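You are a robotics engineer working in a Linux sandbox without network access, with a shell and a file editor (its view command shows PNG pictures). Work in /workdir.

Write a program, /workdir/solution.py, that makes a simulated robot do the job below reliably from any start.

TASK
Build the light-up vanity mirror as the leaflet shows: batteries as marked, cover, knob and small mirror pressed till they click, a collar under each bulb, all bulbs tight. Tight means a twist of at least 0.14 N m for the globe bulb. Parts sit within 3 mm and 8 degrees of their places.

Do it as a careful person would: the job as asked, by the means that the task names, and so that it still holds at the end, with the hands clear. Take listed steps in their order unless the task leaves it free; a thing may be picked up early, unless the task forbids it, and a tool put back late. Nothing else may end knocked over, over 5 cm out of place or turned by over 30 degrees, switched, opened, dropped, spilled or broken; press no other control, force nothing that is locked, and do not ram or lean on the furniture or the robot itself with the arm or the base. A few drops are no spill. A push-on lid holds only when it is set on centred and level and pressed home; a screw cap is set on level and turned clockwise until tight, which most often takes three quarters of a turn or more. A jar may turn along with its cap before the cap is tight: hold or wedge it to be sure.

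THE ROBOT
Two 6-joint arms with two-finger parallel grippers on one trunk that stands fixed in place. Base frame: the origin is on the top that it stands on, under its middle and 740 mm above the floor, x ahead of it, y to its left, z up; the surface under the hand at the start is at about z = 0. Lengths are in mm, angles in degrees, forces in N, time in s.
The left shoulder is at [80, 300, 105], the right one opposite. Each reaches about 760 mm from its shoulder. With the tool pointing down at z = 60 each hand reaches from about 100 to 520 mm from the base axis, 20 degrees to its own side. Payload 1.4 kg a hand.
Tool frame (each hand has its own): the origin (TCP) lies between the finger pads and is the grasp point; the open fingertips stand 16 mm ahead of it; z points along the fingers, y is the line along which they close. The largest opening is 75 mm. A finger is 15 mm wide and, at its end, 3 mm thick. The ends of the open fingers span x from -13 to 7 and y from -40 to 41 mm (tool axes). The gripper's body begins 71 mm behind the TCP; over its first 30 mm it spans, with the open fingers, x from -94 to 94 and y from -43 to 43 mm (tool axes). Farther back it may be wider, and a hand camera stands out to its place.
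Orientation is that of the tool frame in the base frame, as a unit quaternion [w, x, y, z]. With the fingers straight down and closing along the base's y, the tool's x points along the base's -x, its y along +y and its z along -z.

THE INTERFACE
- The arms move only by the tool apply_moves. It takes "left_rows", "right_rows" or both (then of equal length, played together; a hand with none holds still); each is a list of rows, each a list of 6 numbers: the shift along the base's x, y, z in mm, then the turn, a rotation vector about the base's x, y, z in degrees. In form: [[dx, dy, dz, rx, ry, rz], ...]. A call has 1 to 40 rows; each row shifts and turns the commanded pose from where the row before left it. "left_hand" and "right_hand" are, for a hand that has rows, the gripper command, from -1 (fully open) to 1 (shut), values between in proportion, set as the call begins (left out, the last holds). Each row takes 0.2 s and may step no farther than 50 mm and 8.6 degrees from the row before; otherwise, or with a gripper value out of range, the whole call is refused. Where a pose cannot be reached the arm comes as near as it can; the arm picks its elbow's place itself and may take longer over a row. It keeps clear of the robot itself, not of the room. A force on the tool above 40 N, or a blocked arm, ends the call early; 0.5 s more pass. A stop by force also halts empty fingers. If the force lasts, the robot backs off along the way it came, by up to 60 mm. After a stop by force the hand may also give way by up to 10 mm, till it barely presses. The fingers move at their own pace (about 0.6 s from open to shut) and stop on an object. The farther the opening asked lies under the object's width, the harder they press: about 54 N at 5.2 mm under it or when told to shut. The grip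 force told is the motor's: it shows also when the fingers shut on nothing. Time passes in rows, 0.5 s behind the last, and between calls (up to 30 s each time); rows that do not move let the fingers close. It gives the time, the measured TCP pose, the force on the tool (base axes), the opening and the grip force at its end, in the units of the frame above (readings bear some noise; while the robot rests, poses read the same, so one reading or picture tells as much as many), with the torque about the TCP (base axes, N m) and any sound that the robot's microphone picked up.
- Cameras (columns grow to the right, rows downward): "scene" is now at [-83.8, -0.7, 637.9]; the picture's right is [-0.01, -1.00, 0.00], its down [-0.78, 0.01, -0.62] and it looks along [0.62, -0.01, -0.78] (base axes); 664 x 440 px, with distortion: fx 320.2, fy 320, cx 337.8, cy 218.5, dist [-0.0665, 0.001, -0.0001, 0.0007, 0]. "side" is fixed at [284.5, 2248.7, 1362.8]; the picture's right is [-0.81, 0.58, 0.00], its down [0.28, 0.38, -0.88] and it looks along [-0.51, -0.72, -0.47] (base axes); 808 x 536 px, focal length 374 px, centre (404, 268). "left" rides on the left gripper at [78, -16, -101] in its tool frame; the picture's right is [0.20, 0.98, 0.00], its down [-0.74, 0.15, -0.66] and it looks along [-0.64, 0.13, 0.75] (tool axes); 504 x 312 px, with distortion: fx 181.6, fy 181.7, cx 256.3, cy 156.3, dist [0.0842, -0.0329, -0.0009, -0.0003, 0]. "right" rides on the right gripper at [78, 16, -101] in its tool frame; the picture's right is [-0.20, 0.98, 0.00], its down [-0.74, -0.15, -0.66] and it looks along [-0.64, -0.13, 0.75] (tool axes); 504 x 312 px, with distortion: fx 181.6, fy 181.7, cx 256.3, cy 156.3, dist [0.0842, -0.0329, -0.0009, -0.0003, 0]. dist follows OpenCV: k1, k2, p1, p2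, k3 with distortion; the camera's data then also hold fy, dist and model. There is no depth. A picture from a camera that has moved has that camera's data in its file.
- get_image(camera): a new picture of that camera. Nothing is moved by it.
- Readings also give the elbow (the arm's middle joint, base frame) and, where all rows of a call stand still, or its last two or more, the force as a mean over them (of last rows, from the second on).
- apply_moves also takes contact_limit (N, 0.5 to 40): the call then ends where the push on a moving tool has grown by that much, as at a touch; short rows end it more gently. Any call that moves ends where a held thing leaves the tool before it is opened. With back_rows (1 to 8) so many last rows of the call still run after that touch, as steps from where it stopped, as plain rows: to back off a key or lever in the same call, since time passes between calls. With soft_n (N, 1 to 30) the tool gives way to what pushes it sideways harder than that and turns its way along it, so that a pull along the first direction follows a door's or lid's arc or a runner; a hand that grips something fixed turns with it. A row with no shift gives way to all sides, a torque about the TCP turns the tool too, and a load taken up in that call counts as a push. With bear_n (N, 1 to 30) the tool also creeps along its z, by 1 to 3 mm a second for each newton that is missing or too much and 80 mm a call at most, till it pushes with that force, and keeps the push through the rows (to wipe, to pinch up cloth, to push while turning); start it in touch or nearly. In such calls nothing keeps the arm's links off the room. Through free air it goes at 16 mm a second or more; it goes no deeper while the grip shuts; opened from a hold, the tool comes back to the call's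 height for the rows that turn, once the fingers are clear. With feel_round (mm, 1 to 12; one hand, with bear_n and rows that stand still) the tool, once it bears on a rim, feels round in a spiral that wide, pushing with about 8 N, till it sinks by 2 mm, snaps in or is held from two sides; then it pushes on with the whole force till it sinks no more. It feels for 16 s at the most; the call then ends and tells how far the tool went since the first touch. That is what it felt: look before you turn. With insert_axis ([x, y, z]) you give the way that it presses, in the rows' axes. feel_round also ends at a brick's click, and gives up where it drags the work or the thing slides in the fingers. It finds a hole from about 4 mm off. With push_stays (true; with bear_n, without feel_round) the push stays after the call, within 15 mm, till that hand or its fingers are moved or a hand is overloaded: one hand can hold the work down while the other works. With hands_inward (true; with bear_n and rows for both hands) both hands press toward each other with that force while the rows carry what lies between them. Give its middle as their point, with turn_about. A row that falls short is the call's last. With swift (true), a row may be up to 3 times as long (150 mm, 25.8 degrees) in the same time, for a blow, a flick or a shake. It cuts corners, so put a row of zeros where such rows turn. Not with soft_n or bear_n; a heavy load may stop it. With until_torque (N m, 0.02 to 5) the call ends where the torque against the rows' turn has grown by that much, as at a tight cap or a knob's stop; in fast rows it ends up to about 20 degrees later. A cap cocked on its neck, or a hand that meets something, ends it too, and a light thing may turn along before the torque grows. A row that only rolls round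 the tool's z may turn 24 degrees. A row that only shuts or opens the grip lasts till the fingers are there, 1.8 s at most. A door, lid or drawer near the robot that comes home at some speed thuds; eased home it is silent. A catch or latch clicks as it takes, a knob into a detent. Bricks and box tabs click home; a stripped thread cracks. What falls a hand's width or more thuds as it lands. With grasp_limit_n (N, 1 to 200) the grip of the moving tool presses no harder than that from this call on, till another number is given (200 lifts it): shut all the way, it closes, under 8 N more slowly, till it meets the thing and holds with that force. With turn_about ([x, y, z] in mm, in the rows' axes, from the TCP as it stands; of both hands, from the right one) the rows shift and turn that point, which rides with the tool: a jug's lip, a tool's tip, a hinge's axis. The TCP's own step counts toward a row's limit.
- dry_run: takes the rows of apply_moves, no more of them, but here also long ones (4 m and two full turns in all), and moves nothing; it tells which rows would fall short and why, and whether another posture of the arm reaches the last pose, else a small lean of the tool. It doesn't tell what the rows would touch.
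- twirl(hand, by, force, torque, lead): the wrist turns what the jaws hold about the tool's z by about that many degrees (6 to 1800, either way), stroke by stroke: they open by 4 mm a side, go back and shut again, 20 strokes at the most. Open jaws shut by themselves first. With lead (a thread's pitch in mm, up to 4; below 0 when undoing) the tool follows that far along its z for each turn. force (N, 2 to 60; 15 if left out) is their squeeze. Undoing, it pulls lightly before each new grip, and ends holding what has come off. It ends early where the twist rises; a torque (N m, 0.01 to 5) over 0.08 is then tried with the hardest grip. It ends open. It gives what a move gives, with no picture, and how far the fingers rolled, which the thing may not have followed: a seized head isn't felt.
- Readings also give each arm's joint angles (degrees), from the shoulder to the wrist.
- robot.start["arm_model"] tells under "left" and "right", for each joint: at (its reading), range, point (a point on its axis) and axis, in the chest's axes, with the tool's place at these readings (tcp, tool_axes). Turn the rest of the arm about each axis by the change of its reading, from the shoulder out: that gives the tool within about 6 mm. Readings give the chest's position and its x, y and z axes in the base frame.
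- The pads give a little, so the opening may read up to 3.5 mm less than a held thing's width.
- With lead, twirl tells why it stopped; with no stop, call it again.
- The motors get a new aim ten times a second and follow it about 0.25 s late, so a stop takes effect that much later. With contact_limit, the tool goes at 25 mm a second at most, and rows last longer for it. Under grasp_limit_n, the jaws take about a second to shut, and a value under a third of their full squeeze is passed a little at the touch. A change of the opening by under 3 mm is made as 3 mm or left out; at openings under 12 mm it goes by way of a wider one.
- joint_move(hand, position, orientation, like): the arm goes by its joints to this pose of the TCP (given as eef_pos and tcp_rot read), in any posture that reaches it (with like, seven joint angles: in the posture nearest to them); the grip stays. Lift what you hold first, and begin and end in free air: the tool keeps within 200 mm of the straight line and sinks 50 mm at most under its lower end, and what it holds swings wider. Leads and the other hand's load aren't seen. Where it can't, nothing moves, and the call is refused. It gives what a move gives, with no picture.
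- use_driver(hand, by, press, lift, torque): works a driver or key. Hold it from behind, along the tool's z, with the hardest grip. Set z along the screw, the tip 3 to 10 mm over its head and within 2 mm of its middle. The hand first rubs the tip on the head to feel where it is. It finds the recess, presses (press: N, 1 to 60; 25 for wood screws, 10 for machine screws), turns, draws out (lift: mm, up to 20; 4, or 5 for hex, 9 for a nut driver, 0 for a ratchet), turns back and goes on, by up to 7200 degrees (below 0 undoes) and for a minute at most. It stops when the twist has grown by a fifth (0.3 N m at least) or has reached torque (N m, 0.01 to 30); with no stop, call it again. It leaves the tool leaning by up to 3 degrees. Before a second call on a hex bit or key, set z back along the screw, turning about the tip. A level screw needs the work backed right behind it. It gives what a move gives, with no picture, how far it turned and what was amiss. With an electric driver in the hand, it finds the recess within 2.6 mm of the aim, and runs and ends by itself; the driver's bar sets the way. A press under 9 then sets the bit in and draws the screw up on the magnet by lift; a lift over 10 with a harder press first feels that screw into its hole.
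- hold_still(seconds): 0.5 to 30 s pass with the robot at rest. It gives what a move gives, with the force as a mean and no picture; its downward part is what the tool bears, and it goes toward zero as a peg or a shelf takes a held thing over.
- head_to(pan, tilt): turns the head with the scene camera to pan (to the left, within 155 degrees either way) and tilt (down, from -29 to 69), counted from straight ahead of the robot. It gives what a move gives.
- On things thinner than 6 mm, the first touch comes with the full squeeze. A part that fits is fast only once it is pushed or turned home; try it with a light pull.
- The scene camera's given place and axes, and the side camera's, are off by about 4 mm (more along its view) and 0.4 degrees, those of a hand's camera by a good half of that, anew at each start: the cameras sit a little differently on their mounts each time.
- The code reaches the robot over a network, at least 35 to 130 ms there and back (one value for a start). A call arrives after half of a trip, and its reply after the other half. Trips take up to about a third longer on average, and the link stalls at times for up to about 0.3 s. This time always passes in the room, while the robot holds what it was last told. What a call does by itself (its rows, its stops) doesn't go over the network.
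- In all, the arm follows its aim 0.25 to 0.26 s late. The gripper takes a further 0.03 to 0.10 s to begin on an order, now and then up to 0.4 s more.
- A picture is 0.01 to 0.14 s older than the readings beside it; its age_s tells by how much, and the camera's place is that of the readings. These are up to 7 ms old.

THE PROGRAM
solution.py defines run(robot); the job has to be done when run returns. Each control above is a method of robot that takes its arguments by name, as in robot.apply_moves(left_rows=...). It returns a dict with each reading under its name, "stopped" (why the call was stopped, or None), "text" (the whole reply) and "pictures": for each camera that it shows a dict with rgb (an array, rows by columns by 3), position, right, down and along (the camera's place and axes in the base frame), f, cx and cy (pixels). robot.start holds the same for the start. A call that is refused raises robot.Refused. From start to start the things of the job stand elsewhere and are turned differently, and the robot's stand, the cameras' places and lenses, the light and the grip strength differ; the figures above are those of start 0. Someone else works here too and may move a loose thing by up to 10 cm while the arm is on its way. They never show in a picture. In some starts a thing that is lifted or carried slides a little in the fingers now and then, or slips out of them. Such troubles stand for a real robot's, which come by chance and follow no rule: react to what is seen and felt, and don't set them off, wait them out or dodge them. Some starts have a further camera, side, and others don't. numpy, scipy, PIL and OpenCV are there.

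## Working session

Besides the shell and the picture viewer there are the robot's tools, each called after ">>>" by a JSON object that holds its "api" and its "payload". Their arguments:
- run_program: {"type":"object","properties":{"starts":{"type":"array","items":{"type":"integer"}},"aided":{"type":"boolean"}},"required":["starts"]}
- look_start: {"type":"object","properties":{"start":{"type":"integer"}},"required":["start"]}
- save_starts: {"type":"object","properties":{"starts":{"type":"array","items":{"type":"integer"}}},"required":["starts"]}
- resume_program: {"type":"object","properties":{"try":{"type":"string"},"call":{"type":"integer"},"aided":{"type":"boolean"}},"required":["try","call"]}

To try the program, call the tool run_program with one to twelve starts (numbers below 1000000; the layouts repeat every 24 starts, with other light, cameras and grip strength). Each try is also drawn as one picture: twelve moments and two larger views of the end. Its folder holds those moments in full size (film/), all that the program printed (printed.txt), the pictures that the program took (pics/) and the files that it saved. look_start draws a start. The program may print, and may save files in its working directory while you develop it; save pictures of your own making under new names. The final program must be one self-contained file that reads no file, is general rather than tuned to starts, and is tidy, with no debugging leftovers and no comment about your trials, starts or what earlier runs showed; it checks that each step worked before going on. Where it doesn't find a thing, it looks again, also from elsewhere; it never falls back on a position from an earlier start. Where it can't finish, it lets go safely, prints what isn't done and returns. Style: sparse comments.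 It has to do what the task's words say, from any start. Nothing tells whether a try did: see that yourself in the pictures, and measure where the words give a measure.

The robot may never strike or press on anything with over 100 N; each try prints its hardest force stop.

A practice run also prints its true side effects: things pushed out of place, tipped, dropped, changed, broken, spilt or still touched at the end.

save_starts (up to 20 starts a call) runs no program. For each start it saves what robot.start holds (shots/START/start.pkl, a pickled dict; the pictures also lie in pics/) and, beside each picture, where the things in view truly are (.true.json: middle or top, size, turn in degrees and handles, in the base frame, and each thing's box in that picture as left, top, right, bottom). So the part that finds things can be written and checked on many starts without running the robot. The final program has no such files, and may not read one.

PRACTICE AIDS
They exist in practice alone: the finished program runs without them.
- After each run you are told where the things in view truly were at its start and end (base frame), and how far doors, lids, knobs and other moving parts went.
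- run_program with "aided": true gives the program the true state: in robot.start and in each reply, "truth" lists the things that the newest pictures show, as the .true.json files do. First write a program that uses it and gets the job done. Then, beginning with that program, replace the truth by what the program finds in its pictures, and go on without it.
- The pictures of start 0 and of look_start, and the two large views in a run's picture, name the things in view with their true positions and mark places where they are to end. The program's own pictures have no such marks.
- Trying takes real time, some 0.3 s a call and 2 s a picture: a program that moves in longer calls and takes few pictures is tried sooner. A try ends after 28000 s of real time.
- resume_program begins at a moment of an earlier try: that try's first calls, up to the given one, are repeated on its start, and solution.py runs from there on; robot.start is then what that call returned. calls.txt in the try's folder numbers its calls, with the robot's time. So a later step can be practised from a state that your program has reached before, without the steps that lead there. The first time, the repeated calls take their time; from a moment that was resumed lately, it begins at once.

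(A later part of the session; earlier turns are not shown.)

```bash
cd /workdir; ls runs | tail -12; ls -la runs/035_start48 | tail -30; tail -c 5000 runs/035_start48/log.txt; wc -l src/*
```

```text
030_start23
031_start23
032_start23
033_start23
034_start11
034_start18
034_start20
034_start7
035_start48
035_start50
035_start53
035_start54
total 3064
drwxr-xr-x  4 agent agent    4096 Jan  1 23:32 .
drwxr-xr-x 64 agent agent    4096 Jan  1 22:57 ..
drwxr-xr-x  2 agent agent   90112 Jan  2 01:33 .link
-rw-r--r--  1 agent agent   51421 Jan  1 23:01 109.state
-rw-r--r--  1 agent agent   52385 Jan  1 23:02 154.state
-rw-r--r--  1 agent agent   52525 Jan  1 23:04 202.state
-rw-r--r--  1 agent agent   53555 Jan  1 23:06 257.state
-rw-r--r--  1 agent agent   54876 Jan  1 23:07 288.state
-rw-r--r--  1 agent agent   54877 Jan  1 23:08 319.state
-rw-r--r--  1 agent agent   56519 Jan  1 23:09 345.state
-rw-r--r--  1 agent agent   57418 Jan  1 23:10 370.state
-rw-r--r--  1 agent agent   58741 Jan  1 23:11 395.state
-rw-r--r--  1 agent agent   60061 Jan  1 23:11 425.state
-rw-r--r--  1 agent agent   61029 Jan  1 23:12 453.state
-rw-r--r--  1 agent agent   61653 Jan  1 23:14 501.state
-rw-r--r--  1 agent agent   62931 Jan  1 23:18 576.state
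-rw-r--r--  1 agent agent   63821 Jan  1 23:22 656.state
-rw-r--r--  1 agent agent   51755 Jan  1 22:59 67.state
-rw-r--r--  1 agent agent   64506 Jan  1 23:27 754.state
-rw-r--r--  1 agent agent   65400 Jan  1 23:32 850.state
-rw-r--r--  1 agent agent   35029 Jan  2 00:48 log.txt
drwxr-xr-x  2 agent agent   28672 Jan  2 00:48 pics
-rw-r--r--  1 agent agent     520 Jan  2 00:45 printed.txt
-rw-r--r--  1 agent agent  108706 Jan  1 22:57 solution.py
-rw-r--r--  1 agent agent 1827299 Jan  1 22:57 start.pkl
, 1.3]
    peck 7 [-45.5 137.   95.8] -> [-42.  155.8 107.3  60.6   7. ] [-0.4, -0.1, 1.2]
    peck 7 [-44.5 139.   95.8] -> [-43.9 155.4 107.1  61.3   5.7] [-0.5, -1.0, 1.6]
    peck 7 [-45.5 136.5  95.8] -> [-46.  155.4 107.   62.2   5.9] [0.1, -0.3, 1.8]
    peck 7 [-45.  138.5  95.8] -> [-43.2 155.  106.2  62.1   5.6] [-0.1, 2.5, 3.2]
  sight 1532 [-44.3 149.4 103.6] lean 3.8 true [-47, 163, 103] y-109 t14 | 13/53 0.30
    peck 7 [-44.5 140.   95.8] -> [-42.  158.7 101.5  62.2   5.9] [-0.9, -1.3, 1.3]
    go [-41.  160.8  82.   60.2   0.4] [-2.2, -5.0, -0.5]
  sight 1541 [-40.4 160.4  69. ] lean 2.1 true [-43, 174, 68] y-110 t12 | 12/65 0.29
    peck 7 [-46.  135.5  95.8] -> [-46.9 156.9 105.2  63.4   6. ] [-1.3, -0.9, 1.6]
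    go [-46.1 161.6  86.8  60.5   1. ] [-2.3, -3.2, 1.9]
  sight 1551 [-45.8 162.   73.8] lean 1.1 true [-48, 175, 73] y-110 t13 | 11/62 0.31
    peck 7 [-45.  137.5  95.8] -> [-41.4 158.3 102.5  62.7   6.1] [-0.4, 1.0, 1.7]
    go [-39.8 160.4  81.4  60.5   0.2] [-0.6, -2.2, -0.2]
  sight 1561 [-39.7 160.4  68.5] lean 1.8 true [-43, 174, 67] y-110 t12 | 12/63 0.28
    peck 7 [-44.5 139.5  95.8] -> [-36.2 157.  102.4  60.6   6.1] [-0.6, -0.9, 1.3]
    go [-35.1 156.6  73.5  60.1   0.7] [-3.3, -4.4, -2.0]
  sight 1571 [-35.  157.3  59.8] lean 2.5 true [-40, 171, 60] y-110 t10 | 26/70 0.28
    peck 7 [-45.5 136.5  95.8] -> [-38.2 156.4 105.2  60.8   7. ] [-1.4, -0.9, 1.8]
    go [-39.  160.   79.4  60.4   0.3] [-2.4, -2.2, -0.7]
  sight 1581 [-39.  160.4  67.2] lean 3.1 true [-42, 174, 66] y-110 t11 | 12/66 0.26
  resync right [-0.  -0.5  0.6 -0.1 -0.  -0. ] lead [-0.3 -0.6  0.6  2.5 -0.4 -0.3] 0.8s
  sight 1585 [-44.7 148.9 102.5] lean 4.0 true [-46, 163, 102] y-109 t13 | 1/57 0.30
    peck 7 [-45.  138.   95.8] -> [-44.6 156.  104.3  62.1   5.8] [-0.8, -0.2, 1.9]
    go [-45.9 159.9  86.7  61.    0.9] [-0.5, -2.4, 0.8]
  sight 1594 [-45.6 159.7  73.8] lean 2.2 true [-48, 175, 73] y-109 t14 | 10/61 0.28
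    peck 7 [-44.  140.5  95.8] -> [-45.8 156.9 100.4  63.2   4.5] [-1.2, -0.5, 0.5]
    go [-44.9 159.4  85.3  60.5   0.7] [-0.8, -3.3, 0.3]
  sight 1604 [-44.8 159.   72.4] lean 2.2 true [-46, 174, 71] y-110 t13 | 11/63 0.36
    peck 7 [-46.  135.   95.8] -> [-40.2 154.5 107.3  62.4   6.6] [-1.6, -2.0, 1.3]
    peck 7 [-44.5 139.   95.8] -> [-38.4 156.1 103.7  61.1   6.3] [-1.0, -0.2, 0.6]
    go [-37.4 157.9  79.8  60.4   0.5] [-0.9, -2.1, 0.6]
  sight 1621 [-37.3 158.3  66.7] lean 2.1 true [-40, 174, 66] y-110 t15 | 17/65 0.28
    peck 7 [-45.5 136.5  95.8] -> [-43.6 155.5 105.4  61.8   6.2] [-1.3, -0.3, 1.1]
    go [-42.9 159.1  86.7  60.5   0.9] [-1.8, -3.6, 1.2]
  sight 1631 [-42.5 159.6  74. ] lean 2.5 true [-46, 175, 73] y-109 t16 | 7/60 0.26
  resync right [ 0.  -0.4  0.4 -0.2 -0.1  0. ] lead [-0.5 -0.7  0.8  2.7 -0.4 -0.4] 0.8s
  sight 1635 [-44.3 151.3 102.4] lean 4.7 true [-46, 164, 101] y-109 t16 | 4/53 0.26
    peck 7 [-44.  141.   95.8] -> [-46.9 158.1 100.7  62.2   4.7] [-2.2, -1.7, -0.4]
    go [-47.1 160.9  86.3  60.6   0.7] [-1.6, -3.4, 0.7]
  sight 1644 [-46.5 160.6  73.2] lean 3.3 true [-49, 174, 72] y-109 t13 | 9/63 0.34
    peck 7 [-46.  135.   95.8] -> [-54.6 156.2 101.4  64.6   5.3] [-1.2, -0.2, 1.4]
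    go [-53.1 160.3  91.3  60.7   1.6] [-1.1, -3.6, 1.0]
  sight 1654 [-52.7 161.4  78.5] lean 4.4 true [-55, 174, 77] y-109 t14 | 7/59 0.38
    peck 7 [-45.5 138.   95.8] -> [-48.  157.5 101.4  63.5   5.2] [-1.2, 0.8, 1.3]
    go [-46.8 160.3  86.1  60.8   0.7] [-0.2, -3.0, 0.9]
  sight 1664 [-46.6 158.9  73.1] lean 2.7 true [-49, 173, 72] y-110 t11 | 12/64 0.33
    peck 7 [-44.5 139.5  95.8] -> [-41.3 156.  103.1  62.8   5. ] [0.2, 1.7, 2.8]
    go [-40.6 159.   82.8  60.5   0.3] [-1.3, -3.0, -0.3]
  sight 1674 [-41.2 159.8  70. ] lean 1.8 true [-43, 174, 69] y-110 t14 | 7/65 0.24
    peck 7 [-46.5 134.   95.8] -> [-36.6 155.1 105.4  61.1   7. ] [-1.9, -1.7, 1.3]
    go [-35.6 156.2  73.7  60.3   0.7] [-2.2, -2.8, -1.2]
  sight 1684 [-35.  157.5  59.6] lean 2.9 true [-39, 171, 60] y-110 t12 | 10/70 0.26
  sight 1688 [-41.9 149.8 103.8] lean 4.2 true [-43, 162, 102] y-109 t16 | 1/48 0.23
PRINT trying again: the bulb does not go in
  resync left [ 0.3 -0.4  0.2 -0.5  0.2  0.2] lead [-0.4 -0.  -0.   0.   0.4 -0.2] 1.5s
SCAN 83 call 1707 bul77(-264,-152,22)
PLAN bulb left cost 38 spread 60 tilts 19 55 [-264.3 -152.5   22.1   -4.    73.8] -> [-45. 138.  78.] 26s call 1707
  resync left [ 0.2 -0.1 -0.4 -0.   0.1  0. ] lead [ 0.3 -0.3 -0.1 -0.5  0.1  0.5] 0.8s
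  spot 1712 0.75 [-277.5 -151.3   16.6] t73 true [-276, -160, 16] y-144 t74
  spot 1714 0.71 [-276.8 -152.1   17. ] t73 true [-276, -160, 16] y-144 t74
  shut 39.1 z 20.9 [-0.6  0.7 -0. ]
  weigh 1719 [ 0.4  0.2 -2.6  0.8  0.2 -0.7] 0.59 38.6
  sight 1721 [-63.1 113.4 107.4] lean 7.0 true [-65, 107, 107] y141 t6 | 12/84 0.57
  sight 1725 [-25.3 135.  127.5] lean 7.8 true [-27, 126, 127] y145 t7 | 12/35 0.54
  HOVER again 1719 1725
  sight 1727 [-21.9 136.6 118.1] lean 7.7 true [-23, 127, 118] y146 t8 | 18/42 0.37
  140 src/a_geom.py
  164 src/b_arm.py
  145 src/c_room.py
  207 src/d_sight.py
  163 src/e_parts.py
  142 src/e_pfind.py
  309 src/f_bench.py
  103 src/f_find.py
  153 src/g_plan.py
  350 src/h_hands.py
  182 src/i_job.py
 2058 total
```

```bash
cd /workdir; cat runs/035_start48/printed.txt; grep -n "" runs/035_start48/log.txt | sed -n 1,330p | cut -c1-200
```

```text
trying again: the collar is gone
trying again: no hold on the bulb
trying again: the bulb is not home
trying again: the bulb lies otherwise
trying again: the bulb does not go in
trying again: the bulb lies otherwise
trying again: the bulb lies otherwise
trying again: the bulb lies otherwise
trying again: the bulb lies otherwise
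trying again: the bulb lies otherwise
trying again: the bulb lies otherwise
trying again: the bulb does not go in
trying again: the bulb lies otherwise
trying again: the bulb does not go in
1:SCAN 809 call 67 bat86(-23,-473,7) cov83(48,424,18) bat80(-64,-393,14) col78(-95,-318,17) kno78(39,-394,16) col76(75,-318,18) bul76(-183,121,21) col76(-38,340,17) bat74(-113,-456,12) sma73(179,-435,
2:== seat 0 battery call 67 clock 172.9 frame [353.4  74.1   0.8] [[28, 32, 31, 49, 50, 33], [9, -4, -19, 4, -5, 19]] [[22, 25, 22, 52, 37, 45], [-10, -15, 4, -3, 12, -3]]
3:PLAN battery right cost 21 spread 34 tilts 10 10 [ -64.3 -393.5   15.2  -90.6    0.5] -> [-100.  -28.   37.] 0s call 67
4:  resync right [-0.2 -0.2 -0.4 -0.2  0.1 -0.2] lead [-0.1 -0.3 -0.1 -0.5 -0.1 -0.2] 0.7s
5:  spot 72 0.69 [ -64.1 -393.5   14.4] t1 true [-64, -393, 15] y-90 t0
6:  spot 74 0.69 [ -63.5 -392.8   14.1] t2 true [-64, -393, 15] y-90 t0
7:  shut 20.9 z 27.8 [-0.6  0.3  0.7]
8:  shut 20.9 z 28.7 [-0.1 -0.6 -0.2]
9:  shut 13.4 z 32.4 [ 1.3 -0.7  0.1]
10:  weigh 87 [ 0.8  0.   1.9 -0.4 -0.4 -0.8] 0.76 12.7
11:  sight 89 [-102.   -31.4   70.9] lean 1.2 true [-101, -31, 70] y-91 t5 | 60/79 0.79
12:  sight 91 [-99.4 -27.5  58.2] lean 1.9 true [-99, -27, 58] y-92 t5 | 53/72 0.81
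13:    peck 2 [-100.  -28.   49.] -> [-99.7 -28.8  44.1 -89.8   0.7] [-0.9, -2.1, 1.3]
14:    go [-100.   -28.6   43.3  -89.8    0.2] [1.7, 3.4, 4.9]
15:  sight 95 [-99.5 -26.7  42.6] lean 6.6 true [-100, -28, 43] y-91 t5 | 58/68 0.54
16:    peck 2 [-100.   -27.5   49. ] -> [-99.2 -27.6  45.3 -90.1   0.4] [-0.7, -0.2, 1.0]
17:    go [-99.2 -27.1  42.  -90.    0.3] [1.7, 4.9, 5.0]
18:  sight 100 [-99.5 -26.2  42.8] lean 4.4 true [-100, -28, 42] y-89 t6 | 56/77 0.60
19:   call 104 apply_moves {'heard': 'snap'}
20:  press clicked 4 [-98.8 -27.2  37.4 -89.2   4.1]
21:MB 425
22:== seat 1 battery call 109 clock 244.4 frame [353.4  73.9   0.7]
23:RELAY battery right cost 23 spread 34 tilts 0 0 [ -22.4 -472.7    7.4   29.1    0.4] -> [-219.4   -0.2    7. ] 9s call 109
24:  spot 113 0.68 [ -23.  -473.3    6.8] t1 true [-23, -472, 7] y29 t0
25:  spot 115 0.75 [ -22.3 -473.6    7. ] t0 true [-23, -472, 7] y29 t0
26:  shut 13.7 z 18.3 [-1.1  0.5 -0.6]
27:  weigh 120 [-0.9 -0.2 -3.6  0.2  2.2 -0. ] 0.60 13.0
28:  weigh 122 [-1.4 -0.3 -3.1  0.2  1.2  0.5] 0.34 13.0
29:PLAN battery left cost 19 spread 34 tilts 0 0 [-219.1   -0.5    7.   -30.8    0. ] -> [-100.   32.   37.] 0s call 127
30:  resync left [ 0.3 -0.2  0.4  0.1 -0.   0.1] lead [-0.2  0.  -0.2  0.5  0.5  0.2] 0.8s
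31:  spot 132 0.73 [-219.5   -1.1    8.5] t2 true [-219, -2, 7] y-30 t4
32:  spot 134 0.64 [-219.5   -1.5    7.6] t1 true [-219, -2, 7] y-30 t4
33:  shut 13.7 z 19.7 [-1.   0.4 -0.6]
34:  weigh 139 [-0.9 -0.2 -3.  -0.   1.5 -0.7] 0.68 13.0
35:  sight 141 [-100.5   30.8   70.9] lean 0.6 true [-101, 30, 70] y-91 t4 | 63/106 0.85
36:  sight 143 [-98.9  31.4  58.7] lean 0.5 true [-99, 31, 57] y-91 t4 | 67/96 0.80
37:    peck 2 [-100.   32.   49.] -> [-100.2   32.7   44.3  -90.2    1.1] [-0.5, 1.0, 2.5]
38:    go [-100.8   32.1   43.7  -90.1    0.1] [1.0, -1.2, 5.2]
39:  sight 147 [-100.1   32.9   43.3] lean 0.5 true [-100, 32, 42] y-91 t5 | 53/84 0.66
40:   call 149 apply_moves {'heard': 'snap'}
41:  press clicked 2 [-99.4  33.7  39.5 -90.2   0.6]
42:== seat 2 battery call 154 clock 323.2 frame [353.2  74.1   0.8]
43:RELAY battery right cost 23 spread 34 tilts 11 0 [-113.2 -455.6   11.9  -76.4   11.4] -> [-219.2   -0.1    7. ] 9s call 154
44:  resync right [-0.5 -0.1 -0.2  0.1  0.4 -0.5] lead [-0.1 -0.3  0.1  0.3  0.2 -0.5] 0.8s
45:  spot 159 0.85 [-114.2 -454.4   14.2] t16 true [-113, -455, 12] y-76 t12
46:  spot 161 0.81 [-114.  -454.6   16.2] t16 true [-113, -455, 12] y-76 t12
47:  shut 13.4 z 26.7 [-0.6  0.2 -0.6]
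48:  weigh 166 [-1.7 -0.  -0.6 -0.2 -1.   0.5] 0.64 12.7
49:  weigh 168 [-2.6 -0.5  0.8 -0.2 -1.7  1.2] 0.38 12.7
50:PLAN battery left cost 17 spread 34 tilts 0 0 [-219.    -0.3    7.   -30.8    0. ] -> [-100.   92.   37.] 0s call 173
51:  resync left [ 0.2 -0.1 -0.4  0.   0.  -0. ] lead [ 0.1 -0.3 -0.3  0.4 -0.2 -0.3] 0.7s
52:  spot 178 0.78 [-220.2   -0.5    7.9] t1 true [-220, -1, 7] y-29 t0
53:  spot 180 0.72 [-219.3   -1.     6.3] t2 true [-220, -1, 7] y-29 t0
54:  shut 13.7 z 18.1 [-0.2  0.5 -0. ]
55:  weigh 185 [ 0.2 -0.2 -3.8 -0.1  0.2  0.1] 0.74 13.0
56:  sight 187 [-100.7   94.2   69.9] lean 0.7 true [-101, 94, 69] y-90 t2 | 79/103 0.83
57:  sight 189 [-99.6  91.5  57.9] lean 0.6 true [-100, 91, 56] y-90 t3 | 78/100 0.75
58:    peck 4 [-100.   92.   49.] -> [-99.8  92.8  44.2 -90.1   1.2] [-1.4, 0.6, 2.1]
59:    go [-99.9  92.5  42.8 -90.    0.2] [1.4, -1.7, 5.6]
60:  sight 195 [-99.6  92.1  41.6] lean 0.1 true [-100, 92, 41] y-91 t4 | 77/93 0.64
61:   call 197 apply_moves {'heard': 'snap'}
62:  press clicked 2 [-99.6  92.1  38.3 -91.1   0.1]
63:== seat 3 cover call 202 clock 407.3 frame [353.   74.4   0.9]
64:PLAN cover left cost 18 spread 50 tilts 1 0 [ 48.9 424.   18.5   2.7   1.4] -> [-100.   32.   40.] 0s call 202
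65:  spot 206 0.83 [ 49.9 422.   17.1] t0 true [48, 423, 18] y3 t0
66:  spot 208 0.74 [ 48.8 423.3  17.2] t0 true [48, 423, 18] y3 t0
67:  shut 29.3 z 26.0 [ 0.  -0.3  0. ]
68:  weigh 213 [-0.6  0.6 -0.3 -0.9  1.8 -0.3] 0.66 28.8
69:  sight 215 [-100.2   32.    72.6] lean 1.7 true [-101, 32, 75] y-90 t1 | 79/117 0.63
70:  sight 217 [-100.2   32.3   61.1] lean 1.0 true [-101, 33, 63] y-90 t2 | 75/101 0.68
71:    peck 3 [-100.   32.   53.] -> [-100.1   31.7   50.8  -90.3    0.7] [-1.7, 1.2, 4.2]
72:    go [-100.4   31.9   51.   -90.1    0.3] [0.6, -0.7, 10.9]
73:  sight 222 [-100.1   31.8   50.1] lean 1.0 true [-101, 32, 54] y-90 t2 | 63/88 0.69
74:    peck 3 [-100.   33.   53.] -> [-100.7   34.6   50.8  -89.8    1.2] [-0.6, -0.5, 3.5]
75:    go [-101.2   34.7   50.7  -90.     0.6] [0.2, -3.4, 9.4]
76:  sight 228 [-101.5   34.7   51. ] lean 1.4 true [-102, 35, 53] y-90 t1 | 67/85 0.67
77:    peck 3 [-100.    30.5   53. ] -> [-100.1   31.6   51.3  -90.2    0.8] [-1.9, 0.9, 4.3]
78:    peck 7 [-100.    30.5   51.8] -> [-99.9  31.1  44.5 -90.4   1.5] [0.7, -0.1, 0.2]
79:    go [-99.2  30.4  42.1 -90.    0.4] [1.0, -0.8, 2.9]
80:  sight 241 [-99.5  30.5  42.1] lean 0.7 true [-100, 31, 44] y-90 t3 | 57/71 0.70
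81:  sight 242 [-99.6  30.5  42.3] lean 1.2 true [-100, 31, 44] y-90 t3 | 56/71 0.69
82:  confirm 247 True 0.81 [ 0.5  0.3 -1.7] 3.0 true [-100, 32, 42] y-90 t0
83:   call 254 apply_moves {'heard': 'snap'}
84:  press clicked 3 tips
85:== seat 4 knob call 257 clock 479.1 frame [353.2  74.4   0.9]
86:PLAN knob right cost 6 spread 46 tilts 1 0 [  38.3 -394.3   16.    -0.8    0.5] -> [-100. -115.   39.] 0s call 257
87:  spot 262 0.72 [  37.8 -394.4   16.1] t1 true [39, -393, 16] y-90 t0
88:  spot 264 0.61 [  38.3 -395.    15.1] t4 true [39, -393, 16] y-90 t0
89:  shut 25.7 z 26.4 [ 0.9 -0.1  0.5]
90:  weigh 269 [ 1.3 -0.3  0.3 -0.2  0.3  0.2] 0.62 25.0
91:  sight 271 [-100.4 -113.4   69.8] lean 1.0 true [-101, -114, 71] y-59 t4 | 72/95 0.67
92:  sight 273 [-101.4 -115.2   57.6] lean 0.7 true [-102, -116, 58] y-59 t3 | 61/90 0.62
93:    peck 2 [-100. -115.   48.] -> [-100.4 -115.1   47.1   30.     0.5] [0.1, 0.4, 2.8]
94:    peck 3 [ -99.  -115.    47.2] -> [ -99.8 -115.    39.8   30.     1.4] [-0.4, -0.6, 0.9]
95:    go [ -99.3 -115.1   39.7   30.     0.1] [2.3, 2.6, 2.7]
96:  sight 280 [ -99.2 -115.2   39.3] lean 0.7 true [-100, -116, 41] y-59 t3 | 54/87 0.68
97:   call 283 apply_moves {'heard': 'snap'}
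98:  press clicked 3 [ -99.2 -116.    38.    30.2    0.8]
99:== seat 5 small mirror call 288 clock 522.6 frame [352.5  73.5   0.8]
100:PLAN small mirror right cost 13 spread 75 tilts 20 20 [ 180.4 -434.9   16.3    1.2    2.4] -> [-22. -62.  40.] 0s call 288
101:  spot 292 0.88 [ 180.5 -436.7   15.7] t1 true [179, -435, 15] y-158 t0
102:  spot 294 0.66 [ 180.1 -436.7   15.2] t1 true [179, -435, 15] y-158 t0
103:  shut 55.2 z 27.3 [-1.2 -0.8 -0.9]
104:  weigh 299 [-1.2 -0.1 -2.7  0.2 -2.1 -0. ] 0.78 54.7
105:  sight 301 [-21.6 -61.6  72.8] lean 0.7 true [-22, -62, 72] y-98 t1 | 127/155 0.75
106:  sight 303 [-22.9 -63.   55.4] lean 0.8 true [-23, -63, 54] y-98 t2 | 128/154 0.72
107:    peck 6 [-22. -62.  49.] -> [-22.  -61.8  43.2  60.    0.9] [-1.1, 0.0, 0.9]
108:    go [-21.7 -61.8  42.4  60.1   0.2] [1.6, 2.1, 3.7]
109:  sight 311 [-21.7 -62.7  43.5] lean 1.0 true [-21, -63, 42] y-98 t1 | 122/149 0.72
110:   call 314 apply_moves {'heard': 'snap'}
111:  press clicked 3 [-21.8 -62.8  42.1  60.1   1.1]
112:== seat 6 collar call 319 clock 564.7 frame [353.1  73.1   0.9] [[25, 30, 32, 48, 48, 34], [-8, -1, -5, 2, 2, -1]] [[22, 30, 35, 64, 36, 48], [1, 6, -19, 9, 0, -5]]
113:PLAN collar left cost 7 spread 64 tilts 1 0 [-37.  341.1  17.1  -2.    0.5] -> [ 97. 138.  39.] 1s call 319
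114:  resync left [ 0.3 -0.2 -0.6 -0.2 -0.2 -0. ] lead [-0.4 -0.1 -0.2 -0.3  0.1 -0.5] 0.8s
115:  spot 324 0.83 [-37.3 340.2  16.6] t0 true [-38, 340, 17] y-89 t0
116:  spot 326 0.79 [-37.3 340.8  16.3] t0 true [-38, 340, 17] y-89 t0
117:  shut 43.2 z 25.5 [-0.2 -0.5  0.5]
118:  weigh 331 [-1.5  0.1 -0.2  0.1 -0.2 -0.1] 0.88 42.7
119:  sight 333 [ 94.9 136.4  80.2] lean 0.6 true [95, 138, 81] y138 t1 | 47/60 0.80
120:  sight 335 [ 96.  136.   67.9] lean 0.7 true [96, 138, 69] y138 t0 | 42/59 0.81
121:    peck 3 [ 97. 138.  59.] -> [  96.6  137.    56.8 -135.4    0.7] [-1.8, 0.0, 2.0]
122:    go [  95.9  135.8   37.9 -135.     0.3] [2.2, -0.8, 3.0]
123:  sight 340 [ 96.3 137.2  39.5] lean 0.7 true [96, 138, 39] y138 t0 | 53/70 0.53
124:  confirm 345 True 0.67 [-0.8 -0.3  0.1] 1.7 true [96, 138, 39] y138 t0
125:MB 425
126:== seat 7 collar call 345 clock 602.9 frame [352.8  73.4   0.8]
127:PLAN collar right cost 14 spread 64 tilts 10 10 [ -95.  -317.4   17.2   -1.1    0.5] -> [  97. -138.   39.] 1s call 345
128:  spot 350 0.82 [ -94.4 -317.9   16.8] t0 true [-95, -318, 17] y-90 t0
129:  spot 352 0.75 [ -94.6 -317.8   17.9] t1 true [-95, -318, 17] y-90 t0
130:  shut 43.7 z 27.2 [-0.1  1.1 -0.4]
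131:  weigh 357 [-0.3 -0.1 -1.6 -0.2  0.6 -0. ] 0.83 42.7
132:  sight 359 [  95.5 -140.1   82. ] lean 0.5 true [96, -140, 80] y-28 t0 | 73/100 0.79
133:  sight 361 [  98.2 -138.6   68.8] lean 0.2 true [99, -138, 67] y-28 t0 | 60/76 0.80
134:    peck 2 [  97. -138.   59.] -> [  96.8 -139.7   49.6   59.9    1.5] [-3.0, -1.3, -0.9]
135:    go [  96.  -139.    40.8   60.1    0.2] [3.8, 2.3, 3.4]
136:  sight 365 [  95.8 -138.8   41.2] lean 0.7 true [96, -138, 39] y-28 t1 | 62/71 0.74
137:  confirm 370 True 0.63 [-0.1  0.4 -0. ] 1.0 true [97, -138, 39] y-28 t0
138:== seat 8 collar call 370 clock 639.5 frame [352.8  73.4   0.9]
139:PLAN collar left cost 6 spread 64 tilts 1 0 [ 64.3 305.9  17.2  -7.    0.7] -> [ 26. 138.  39.] 0s call 370
140:  spot 375 0.76 [ 63.1 305.2  16.2] t1 true [63, 305, 17] y-135 t0
141:  spot 377 0.79 [ 63.3 305.5  16.5] t0 true [63, 305, 17] y-135 t0
142:  shut 43.2 z 25.1 [-0.5 -0.3  0. ]
143:  weigh 382 [-1.3  0.2 -1.2 -0.2 -0.2 -0.2] 0.88 42.5
144:  sight 384 [ 24.1 138.6  78.8] lean 1.1 true [23, 139, 79] y112 t1 | 95/127 0.88
145:  sight 386 [ 26.1 136.8  66.6] lean 0.2 true [25, 137, 67] y112 t0 | 92/127 0.89
146:    peck 2 [ 26. 138.  59.] -> [  26.3  136.6   56.6 -120.3    0.1] [-1.9, -0.7, 2.5]
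147:    go [  26.4  136.1   38.4 -119.9    0.3] [1.8, -1.4, 6.0]
148:  sight 390 [ 26.3 137.2  39.8] lean 1.4 true [26, 138, 39] y112 t0 | 80/98 0.58
149:  confirm 395 True 0.79 [ 0.5 -0.6 -0.2] 0.4 true [26, 138, 39] y112 t0
150:== seat 9 collar call 395 clock 675.9 frame [352.6  73.2   0.9]
151:PLAN collar right cost 8 spread 64 tilts 11 10 [  75.2 -317.6   18.1   -1.4    1.3] -> [  26. -138.   39.] 0s call 395
152:  spot 400 0.78 [  74.9 -317.4   17.3] t0 true [75, -318, 17] y-90 t0
153:  spot 402 0.77 [  74.7 -317.4   18.2] t0 true [75, -318, 17] y-90 t0
154:  shut 43.4 z 27.8 [-0.5  1.2 -0.7]
155:  weigh 407 [-0.8 -0.  -1.3 -0.1  0.1  0.2] 0.87 42.7
156:  sight 409 [  25.9 -138.7   79.1] lean 0.6 true [26, -139, 78] y1 t0 | 98/120 0.84
157:  sight 411 [  25.2 -137.6   66.9] lean 0.2 true [25, -138, 66] y2 t0 | 85/112 0.83
158:    peck 7 [  26. -138.   59.] -> [  25.9 -137.6   52.5   90.     1.3] [-0.5, 0.2, 0.6]
159:    go [  25.6 -138.6   40.4   89.8    0.3] [2.4, 2.5, 4.1]
160:  sight 420 [  24.7 -139.2   40.9] lean 0.9 true [25, -139, 39] y1 t0 | 76/83 0.63
161:  confirm 425 True 0.69 [-0.3  0.   0.2] 1.0 true [25, -139, 39] y1 t0
162:== seat 10 collar call 425 clock 718.0 frame [352.6  73.8   0.9]
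163:PLAN collar left cost 5 spread 64 tilts 6 0 [-146.2  328.3   16.8   -0.7    5.9] -> [-45. 138.  39.] 0s call 425
164:  spot 430 0.79 [-143.9  330.    14.4] t2 true [-144, 328, 17] y180 t0
165:  spot 432 0.83 [-143.3  329.8   14.6] t0 true [-144, 328, 17] y180 t0
166:  shut 42.0 z 24.9 [0.5 0.2 0.7]
167:  weigh 437 [ 1.   0.2 -0.7 -0.4  0.1  0.3] 0.87 41.5
168:  sight 439 [-46.2 137.2  81.5] lean 0.6 true [-47, 137, 82] y61 t0 | 75/93 0.87
169:  sight 441 [-44.9 137.3  66.3] lean 0.6 true [-47, 138, 68] y61 t0 | 76/91 0.88
170:    peck 3 [-45. 138.  59.] -> [ -45.5  138.8   57.9 -119.9    0.9] [-2.7, 1.1, 5.3]
171:    peck 2 [-44.5 137.5  58. ] -> [ -44.1  137.3   51.4 -120.2    1.3] [0.3, 0.8, 0.4]
172:    go [ -43.1  136.7   37.9 -119.6    0.2] [0.5, -0.7, 3.2]
173:  sight 448 [-44.4 137.2  39.8] lean 1.1 true [-45, 137, 39] y61 t0 | 81/97 0.69
174:  confirm 453 True 0.85 [ 1.4 -1.1 -0.8] 1.3 true [-45, 137, 39] y61 t0
175:== seat 11 collar call 453 clock 758.3 frame [352.2  74.2   0.9]
176:PLAN collar right cost 6 spread 64 tilts 1 0 [   0.6 -294.2   17.5   -0.5    1.4] -> [ -45. -138.   39.] 0s call 453
177:  resync right [-0.1 -0.5  0.6  0.1  0.   0.1] lead [-0.1 -0.2  0.2  0.3  0.4  0. ] 0.8s
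178:  spot 458 0.79 [   0.9 -295.2   16.3] t2 true [0, -294, 17] y-96 t0
179:  spot 460 0.01 [   1.3 -293.7   17.2] t0 true [-7, -344, 17] y-90 t0
180:PRINT trying again: the collar is gone
181:  resync right [-0.1 -0.4  0.1 -0.1  0.   0. ] lead [ 0.1 -0.8 -0.4  0.5  0.1  0. ] 0.7s
182:SCAN 113 call 474 bul72(75,-240,58) col65(-7,-344,18) bul51(147,-317,28)
183:PLAN collar right cost 5 spread 64 tilts 1 0 [  -7.  -343.6   18.     2.     1.4] -> [ -45. -138.   39.] 0s call 474
184:  spot 478 0.79 [  -6.1 -344.5   16.5] t1 true [-7, -344, 17] y-90 t0
185:  spot 480 0.85 [  -6.  -345.    16.9] t1 true [-7, -344, 17] y-90 t0
186:  shut 43.4 z 28.7 [-0.8  0.3  2.4]
187:  weigh 485 [-0.8 -0.3  1.9 -0.8  0.1  0.3] 0.90 42.7
188:  sight 487 [ -45.1 -135.4   79.4] lean 0.4 true [-46, -137, 80] y-46 t1 | 64/84 0.90
189:  sight 489 [ -44.8 -138.4   65.5] lean 0.2 true [-46, -140, 67] y-46 t1 | 68/85 0.82
190:    peck 2 [ -45. -138.   59.] -> [ -45.  -138.3   58.4   44.9    0.1] [-2.0, -0.5, 3.3]
191:    peck 3 [ -44.5 -137.5   58.5] -> [ -43.3 -137.3   53.    44.8    0.7] [0.4, 0.9, 1.4]
192:    go [ -43.5 -137.1   38.2   45.1    0.2] [1.5, 2.8, 4.5]
193:  sight 496 [ -44.7 -137.6   40.4] lean 1.9 true [-45, -138, 39] y-46 t0 | 71/89 0.62
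194:  confirm 501 True 0.81 [ 1.1  1.  -0.2] 0.5 true [-45, -138, 39] y-46 t0
195:== seat 12 bulb call 501 clock 833.1 frame [352.3  73.7   1.1] [[28, 28, 30, 47, 48, 34], [-1, 4, -18, 3, 1, -1]] [[27, 27, 32, 59, 34, 49], [-5, -11, 3, -4, 0, -1]]
196:PLAN bulb left cost 16 spread 60 tilts 15 15 [ 77.5 240.1  57.   -1.1   0. ] -> [ 97. 138.  78.] 1s call 501
197:  resync left [ 0.2 -0.1 -0.4  0.1  0.   0. ] lead [-0.1 -0.1 -0.2  0.4  0.4  0.1] 0.8s
198:  spot 506 0.72 [ 76.2 240.3  44.4] t0 true [75, 240, 44] y-90 t0
199:  spot 508 0.58 [ 76.4 239.9  44.9] t0 true [75, 240, 44] y-90 t0
200:  shut 39.1 z 60.0 [-1.4 -0.1 -2. ]
201:  weigh 513 [-0.7  0.1 -0.4 -0.3 -4.4  0.2] 0.59 38.9
202:  sight 515 [ 95.6 138.8 102.2] lean 2.7 true [96, 138, 101] y-164 t4 | 90/112 0.61
203:  sight 517 [ 97.3 137.8  86.8] lean 0.9 true [97, 137, 86] y-164 t2 | 82/102 0.52
204:    peck 2 [ 97.  138.   93.5] -> [ 97.1 137.9  87.  -75.    1.2] [-4.5, 0.0, 0.8]
205:    go [ 96.7 137.9  86.9 -74.9   0.3] [6.9, -1.1, 5.8]
206:  sight 521 [ 96.6 138.2  74.1] lean 0.5 true [97, 138, 73] y-164 t0 | 73/93 0.60
207:  confirm 526 True 0.64 [ 0.  -0.1  0.6] 1.5 true [97, 138, 73] y-164 t0
208:  screw True 1150 idle 0.02 3 2 7 4 5 3 24 50 47 true [97, 138, 66] y-14 t0
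209:MB 425
210:== seat 13 bulb call 576 clock 1001.9 frame [353.6  73.8   1. ]
211:PLAN bulb right cost 14 spread 60 tilts 25 25 [  73.6 -239.3   57.6   -1.     0. ] -> [  97. -138.   78.] 1s call 576
212:  resync right [-0.3 -0.2  0.4 -0.1  0.4 -0.1] lead [-0.1 -0.4  0.2 -0.3  0.4 -0.4] 0.7s
213:  spot 581 0.64 [  74.2 -240.    44.2] t0 true [75, -240, 44] y-90 t0
214:  spot 583 0.51 [  74.9 -240.    43.6] t0 true [75, -240, 44] y-90 t0
215:  shut 39.1 z 57.5 [-1.  -0.  -0.3]
216:  weigh 588 [-1.7  0.2 -2.1  0.9 -1.3 -0.7] 0.64 38.6
217:  sight 590 [  97.6 -138.8  101.8] lean 1.1 true [98, -139, 102] y-29 t2 | 72/90 0.50
218:  sight 592 [  97.4 -139.1   87.3] lean 0.8 true [97, -139, 87] y-29 t1 | 62/85 0.50
219:    peck 2 [  97.  -138.    93.5] -> [  96.4 -137.4   89.1   59.9    0.5] [0.3, 0.2, 1.5]
220:    go [  96.8 -137.8   86.7   60.1    0.2] [4.4, 1.9, 2.1]
221:  sight 596 [  97.  -137.7   73.6] lean 2.4 true [97, -138, 73] y-29 t0 | 58/75 0.46
222:  confirm 601 True 0.54 [-0.   1.1 -0.2] 1.7 true [97, -138, 73] y-29 t0
223:  screw True 1150 idle 0.01 8 6 5 3 5 8 7 30 42 43 true [97, -138, 66] y77 t0
224:== seat 14 bulb call 656 clock 1171.9 frame [354.   73.7   0.7]
225:RELAY bulb left cost 32 spread 60 tilts 14 0 [-183.5  120.8   21.2 -145.3   73.1] -> [-81.8 340.6  28. ] 14s call 656
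226:  resync left [-0.5 -0.3  0.5  0.4  0.5 -1. ] lead [-0.1 -0.  -0.   0.4  0.2 -0.3] 0.8s
227:  spot 661 0.66 [-173.9  127.8   16.6] t73 true [-173, 127, 16] y-32 t74
228:  spot 663 0.54 [-174.1  127.9   16.2] t73 true [-173, 127, 16] y-32 t74
229:  shut 39.1 z 23.6 [-0.2 -0.6  1.8]
230:  weigh 668 [-0.6  0.7 -0.5  0.6  0.1  0.8] 0.49 38.9
231:  weigh 670 [-0.1  0.2 -0.8  0.4  0.1  0.4] 0.57 38.9
232:PLAN bulb left cost 28 spread 60 tilts 33 40 [-80.7 341.2  28.  105.9  73.5] -> [ 26. 138.  78.] 0s call 675
233:  spot 679 0.72 [-68.7 333.7  25.2] t74 true [-69, 333, 25] y-107 t74
234:  spot 681 0.77 [-68.5 333.8  24.9] t74 true [-69, 333, 25] y-107 t74
235:  shut 39.1 z 28.6 [ 0.3 -0.  -0.7]
236:  weigh 686 [ 1.8  0.  -2.5  1.3 -0.6 -0.4] 0.66 38.9
237:  sight 688 [ 27.1 139.2 101.9] lean 1.2 true [27, 139, 102] y67 t1 | 63/83 0.62
238:  sight 690 [ 25.5 138.3  87.3] lean 1.8 true [25, 139, 88] y67 t2 | 58/91 0.64
239:    peck 7 [ 26.  138.   93.5] -> [ 26.9 137.4  86.2 -75.6   1. ] [-1.8, 0.0, 2.3]
240:    go [ 26.7 137.3  86.2 -74.7   0.6] [3.1, 1.0, 5.3]
241:  sight 699 [ 26.5 137.6  73.2] lean 1.8 true [26, 138, 73] y68 t0 | 46/61 0.52
242:  confirm 704 True 0.62 [ 0.4 -0.   1. ] 3.5 true [26, 138, 73] y68 t0
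243:  screw True 1150 idle 0.00 8 4 5 7 8 4 20 32 24 true [26, 138, 66] y-142 t0
244:== seat 15 bulb call 754 clock 1396.9 frame [352.7  73.6   0.8]
245:RELAY bulb right cost 31 spread 60 tilts 14 0 [ 147.9 -315.8   28.   151.3   73.1] -> [ -57.5 -379.1   28. ] 10s call 754
246:  resync right [ 0.3 -0.   0.2  0.5  0.2 -0. ] lead [ 0.6  0.1 -0.3  0.2 -0.6  0.5] 0.8s
247:  spot 759 0.68 [ 156.4 -322.6   26.3] t73 true [157, -325, 25] y-39 t74
248:  spot 761 0.63 [ 157.4 -323.9   25. ] t74 true [157, -325, 25] y-39 t74
249:  shut 39.1 z 31.8 [-0.  -1.2 -0.6]
250:  weigh 766 [ 0.5 -0.  -2.1 -0.2  0.9 -0.4] 0.57 38.9
251:  weigh 768 [ 0.1 -0.2 -1.  -0.3 -0.7 -0.7] 0.46 38.9
252:PLAN bulb right cost 26 spread 60 tilts 38 35 [ -57.9 -379.    28.   -77.6   73.5] -> [  26. -138.   78.] 0s call 773
253:  spot 777 0.83 [ -55.  -362.    24.7] t72 true [-56, -364, 25] y111 t70
254:  spot 779 0.78 [ -55.  -363.2   25. ] t71 true [-56, -364, 25] y111 t70
255:  shut 39.1 z 29.5 [ 0.  -0.8 -0.1]
256:  weigh 784 [ 4.  -0.2 -3.3 -0.5 -1.5  0.3] 0.72 38.9
257:  sight 786 [  26.1 -138.4  100.9] lean 0.9 true [26, -139, 101] y-85 t0 | 69/80 0.60
258:  sight 788 [  24.8 -139.5   89.5] lean 0.7 true [25, -139, 89] y-85 t1 | 61/82 0.39
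259:    peck 5 [  26.  -138.    93.5] -> [  26.5 -138.5   88.4   75.     0.8] [0.2, 0.8, 1.3]
260:    go [  25.9 -138.1   86.9   75.1    0.3] [2.8, 0.8, 4.7]
261:  sight 795 [  26.1 -137.3   73.4] lean 2.4 true [26, -138, 73] y-85 t0 | 49/70 0.54
262:  confirm 800 True 0.57 [0.9 0.9 0.9] 6.6 true [26, -138, 73] y-85 t0
263:  screw True 1150 idle 0.05 2 10 7 3 9 5 21 44 46 true [26, -138, 66] y64 t0
264:== seat 16 bulb call 850 clock 1609.4 frame [352.6  74.6   1. ]
265:PLAN bulb left cost 40 spread 50 tilts 27 50 [138.  257.7  28.3  76.2  73.6] -> [-45. 138.  78.] 20s call 850
266:  resync left [ 0.2 -1.2  2.2 -1.   0.1 -0.1] lead [-0.3 -0.5  0.6 -0.7  0.4 -0.3] 0.8s
267:  spot 855 0.68 [133.1 244.8  24.8] t73 true [133, 247, 25] y-104 t74
268:  spot 857 0.67 [133.7 245.6  25.3] t74 true [133, 247, 25] y-104 t74
269:  shut 38.9 z 36.4 [ 1.1 -0.3  0.8]
270:  weigh 862 [ 1.5  0.2  1.3 -1.8  1.   1.3] 0.69 38.9
271:  sight 864 [-45.9 138.8 102.4] lean 1.0 true [-47, 139, 102] y172 t1 | 37/73 0.65
272:  sight 866 [-46.5 136.8  88.5] lean 0.6 true [-47, 137, 88] y173 t1 | 19/51 0.64
273:    peck 3 [-45.  138.   93.5] -> [-43.4 137.8  88.1 -15.    1.2] [0.5, 0.2, 0.0]
274:    go [-43.3 137.9  86.7 -14.9   0.2] [0.5, -0.8, 4.8]
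275:  sight 871 [-43.4 138.2  73.8] lean 0.9 true [-45, 138, 73] y174 t0 | 11/25 0.56
276:  confirm 876 True 0.48 [0.5 1.2 1.4] 2.0 true [-45, 138, 73] y174 t0
277:  HOVER again 878 884
278:PRINT trying again: no hold on the bulb
279:  resync right [-0.3 -0.1  0.4  0.2  0.1 -0.2] lead [ 0.2 -0.4  0.4  0.2  0.3  0. ] 0.8s
280:  confirm 900 False 0.18 [-1.1 -0.4  0. ] 0.0 true [-45, 137, 73] y-2 t0
281:PRINT trying again: the bulb is not home
282:SCAN 110 call 910 bul21(43,69,47)
283:RELAY bulb right cost 37 spread 60 tilts 15 14 [  95.2 -470.2   27.  -141.3   75.3] -> [-219.9  -19.4   20. ] 20s call 910
284:  spot 915 0.67 [ 107.8 -467.4   20.3] t87 true [107, -448, 21] y-48 t92
285:PRINT trying again: the bulb lies otherwise
286:RELAY bulb right cost 40 spread 60 tilts 13 14 [ 100.2 -477.7   21.  -157.9   86.9] -> [-259.4 -179.5   20. ] 20s call 922
287:  spot 927 0.66 [ 106.7 -467.5   16.1] t74 true [107, -448, 21] y-48 t92
288:  spot 929 0.66 [ 106.7 -467.8   19.2] t85 true [107, -448, 21] y-48 t92
289:  shut 39.1 z 25.8 [ 2.6 -0.7  3.4]
290:  weigh 934 [ 0.  -0.4  1.9  0.8  1.4  0.3] 0.56 38.9
291:  weigh 936 [ 0.1 -0.8  1.9  0.6  2.   0.9] 0.56 38.9
292:PLAN bulb right cost 37 spread 60 tilts 23 50 [-259.4 -179.5   20.    42.6   73.5] -> [-45. 138.  78.] 21s call 941
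293:  spot 945 0.78 [-275.6 -181.    16.8] t73 true [-275, -161, 17] y-172 t74
294:  spot 947 0.76 [-275.6 -180.2   17.5] t73 true [-275, -161, 17] y-172 t74
295:  shut 39.1 z 23.8 [-0.3  0.   0.3]
296:  weigh 952 [-0.5 -0.3  0.8 -0.1  0.4 -0.2] 0.62 38.9
297:  sight 954 [-56.4 148.7 113.5] lean 2.8 true [-55, 165, 112] y-83 t2 | 3/24 0.34
298:  sight 956 [-55.7 152.5 102.5] lean 3.6 true [-55, 168, 102] y-82 t2 | 3/26 0.37
299:    peck 7 [-45.  138.   93.5] -> [-56.4 157.7  99.2 110.    5.4] [0.1, -0.1, 1.2]
300:    peck 7 [-45.  137.   95.8] -> [-46.4 157.2 103.8 108.6   5.9] [-0.1, 0.5, 2.6]
301:    peck 7 [-45.  139.   95.8] -> [-37.4 155.5 104.6 106.4   6.3] [-0.5, 1.3, 1.9]
302:    peck 7 [-45.  136.5  95.8] -> [-38.  155.2 105.8 106.    7.4] [-0.5, 1.7, 2.9]
303:    peck 7 [-45.  139.5  95.8] -> [-40.6 155.3 105.7 106.2   6.1] [-0.8, 0.9, 1.7]
304:  sight 994 [-39.3 148.3 102.9] lean 4.5 true [-40, 167, 102] y-84 t10 | 3/23 0.26
305:    peck 7 [-45.  138.   95.8] -> [-39.8 155.1 104.9 106.    6.5] [-1.5, 0.2, 2.0]
306:    peck 7 [-45.  135.5  95.8] -> [-41.4 154.6 106.1 106.3   6.5] [0.1, 1.9, 2.2]
307:    peck 7 [-45.  140.   95.8] -> [-43.5 154.5 105.9 106.5   5.2] [-1.2, -1.2, 1.4]
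308:    peck 7 [-45.  137.5  95.8] -> [-45.2 154.3 106.1 107.4   5.2] [-1.7, -2.2, 1.3]
309:    peck 7 [-45.  136.   95.8] -> [-42.1 154.  106.5 107.3   5.9] [-0.7, -0.6, 1.8]
310:  sight 1032 [-44.7 147.5 103.1] lean 2.6 true [-45, 167, 102] y-84 t13 | 4/27 0.15
311:    peck 7 [-45.  140.5  95.8] -> [-40.9 155.7 103.3 106.3   5.7] [0.9, 1.3, 2.3]
312:    go [-45.8 155.9  71.9 105.4   1.1] [-1.8, -2.1, -1.0]
313:  sight 1041 [-45.7 155.4  58.9] lean 2.5 true [-47, 175, 58] y-84 t10 | 4/48 0.29
314:    peck 7 [-45.  138.5  95.8] -> [-45.  153.8 105.9 107.5   5.4] [-0.5, -0.4, 1.9]
315:    peck 7 [-45.  135.   95.8] -> [-39.1 153.  106.7 107.3   6.7] [-1.2, 0.4, 2.5]
316:    peck 7 [-45.  141.   95.8] -> [-37.8 155.1 102.3 105.8   5.9] [-0.5, -1.0, 1.0]
317:    go [-40.3 156.4  75.6 105.1   0.3] [-2.8, -3.1, -0.3]
318:  sight 1065 [-40.9 156.7  62.2] lean 1.7 true [-45, 136, 73] y-15 t0 | 3/45 0.20
319:    peck 7 [-45.  137.   95.8] -> [-41.2 153.5 105.7 106.7   6.4] [-0.2, -0.9, 2.4]
320:  sight 1076 [-42.6 148.5 102.1] lean 2.8 true [-43, 168, 101] y-84 t14 | 4/27 0.17
321:    peck 7 [-45.  139.   95.8] -> [-39.4 154.1 105.3 106.    5.7] [-0.2, 1.4, 1.5]
322:    peck 7 [-45.  134.5  95.8] -> [-41.1 152.7 107.9 106.4   6.4] [-1.2, -0.8, 2.2]
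323:    peck 7 [-45.5 136.5  95.8] -> [-44.3 153.2 107.4 106.8   5.8] [-1.5, -1.1, 1.8]
324:    peck 7 [-45.  141.5  95.8] -> [-44.4 154.  105.2 106.6   4.6] [-1.5, -1.0, 1.7]
325:    peck 7 [-44.5 139.   95.8] -> [-42.8 152.9 106.6 107.    4.6] [-0.9, -0.8, 1.1]
326:  resync right [ 0.  -0.4  0.6 -0.4  0.1  0.2] lead [ 0.  -0.7  0.5  1.7 -1.1  0.4] 0.7s
327:  sight 1114 [-43.1 145.6 104.9] lean 2.7 true [-45, 165, 104] y-84 t15 | 5/27 0.22
328:PRINT trying again: the bulb does not go in
329:  resync left [ 0.2 -0.4  0.7 -0.6  0.1  0.3] lead [ 0.1  0.1 -0.2  0.  -0.   0. ] 1.2s
330:SCAN 83 call 1133 bul71(-263,-182,21) bul45(-118,-170,28)
```

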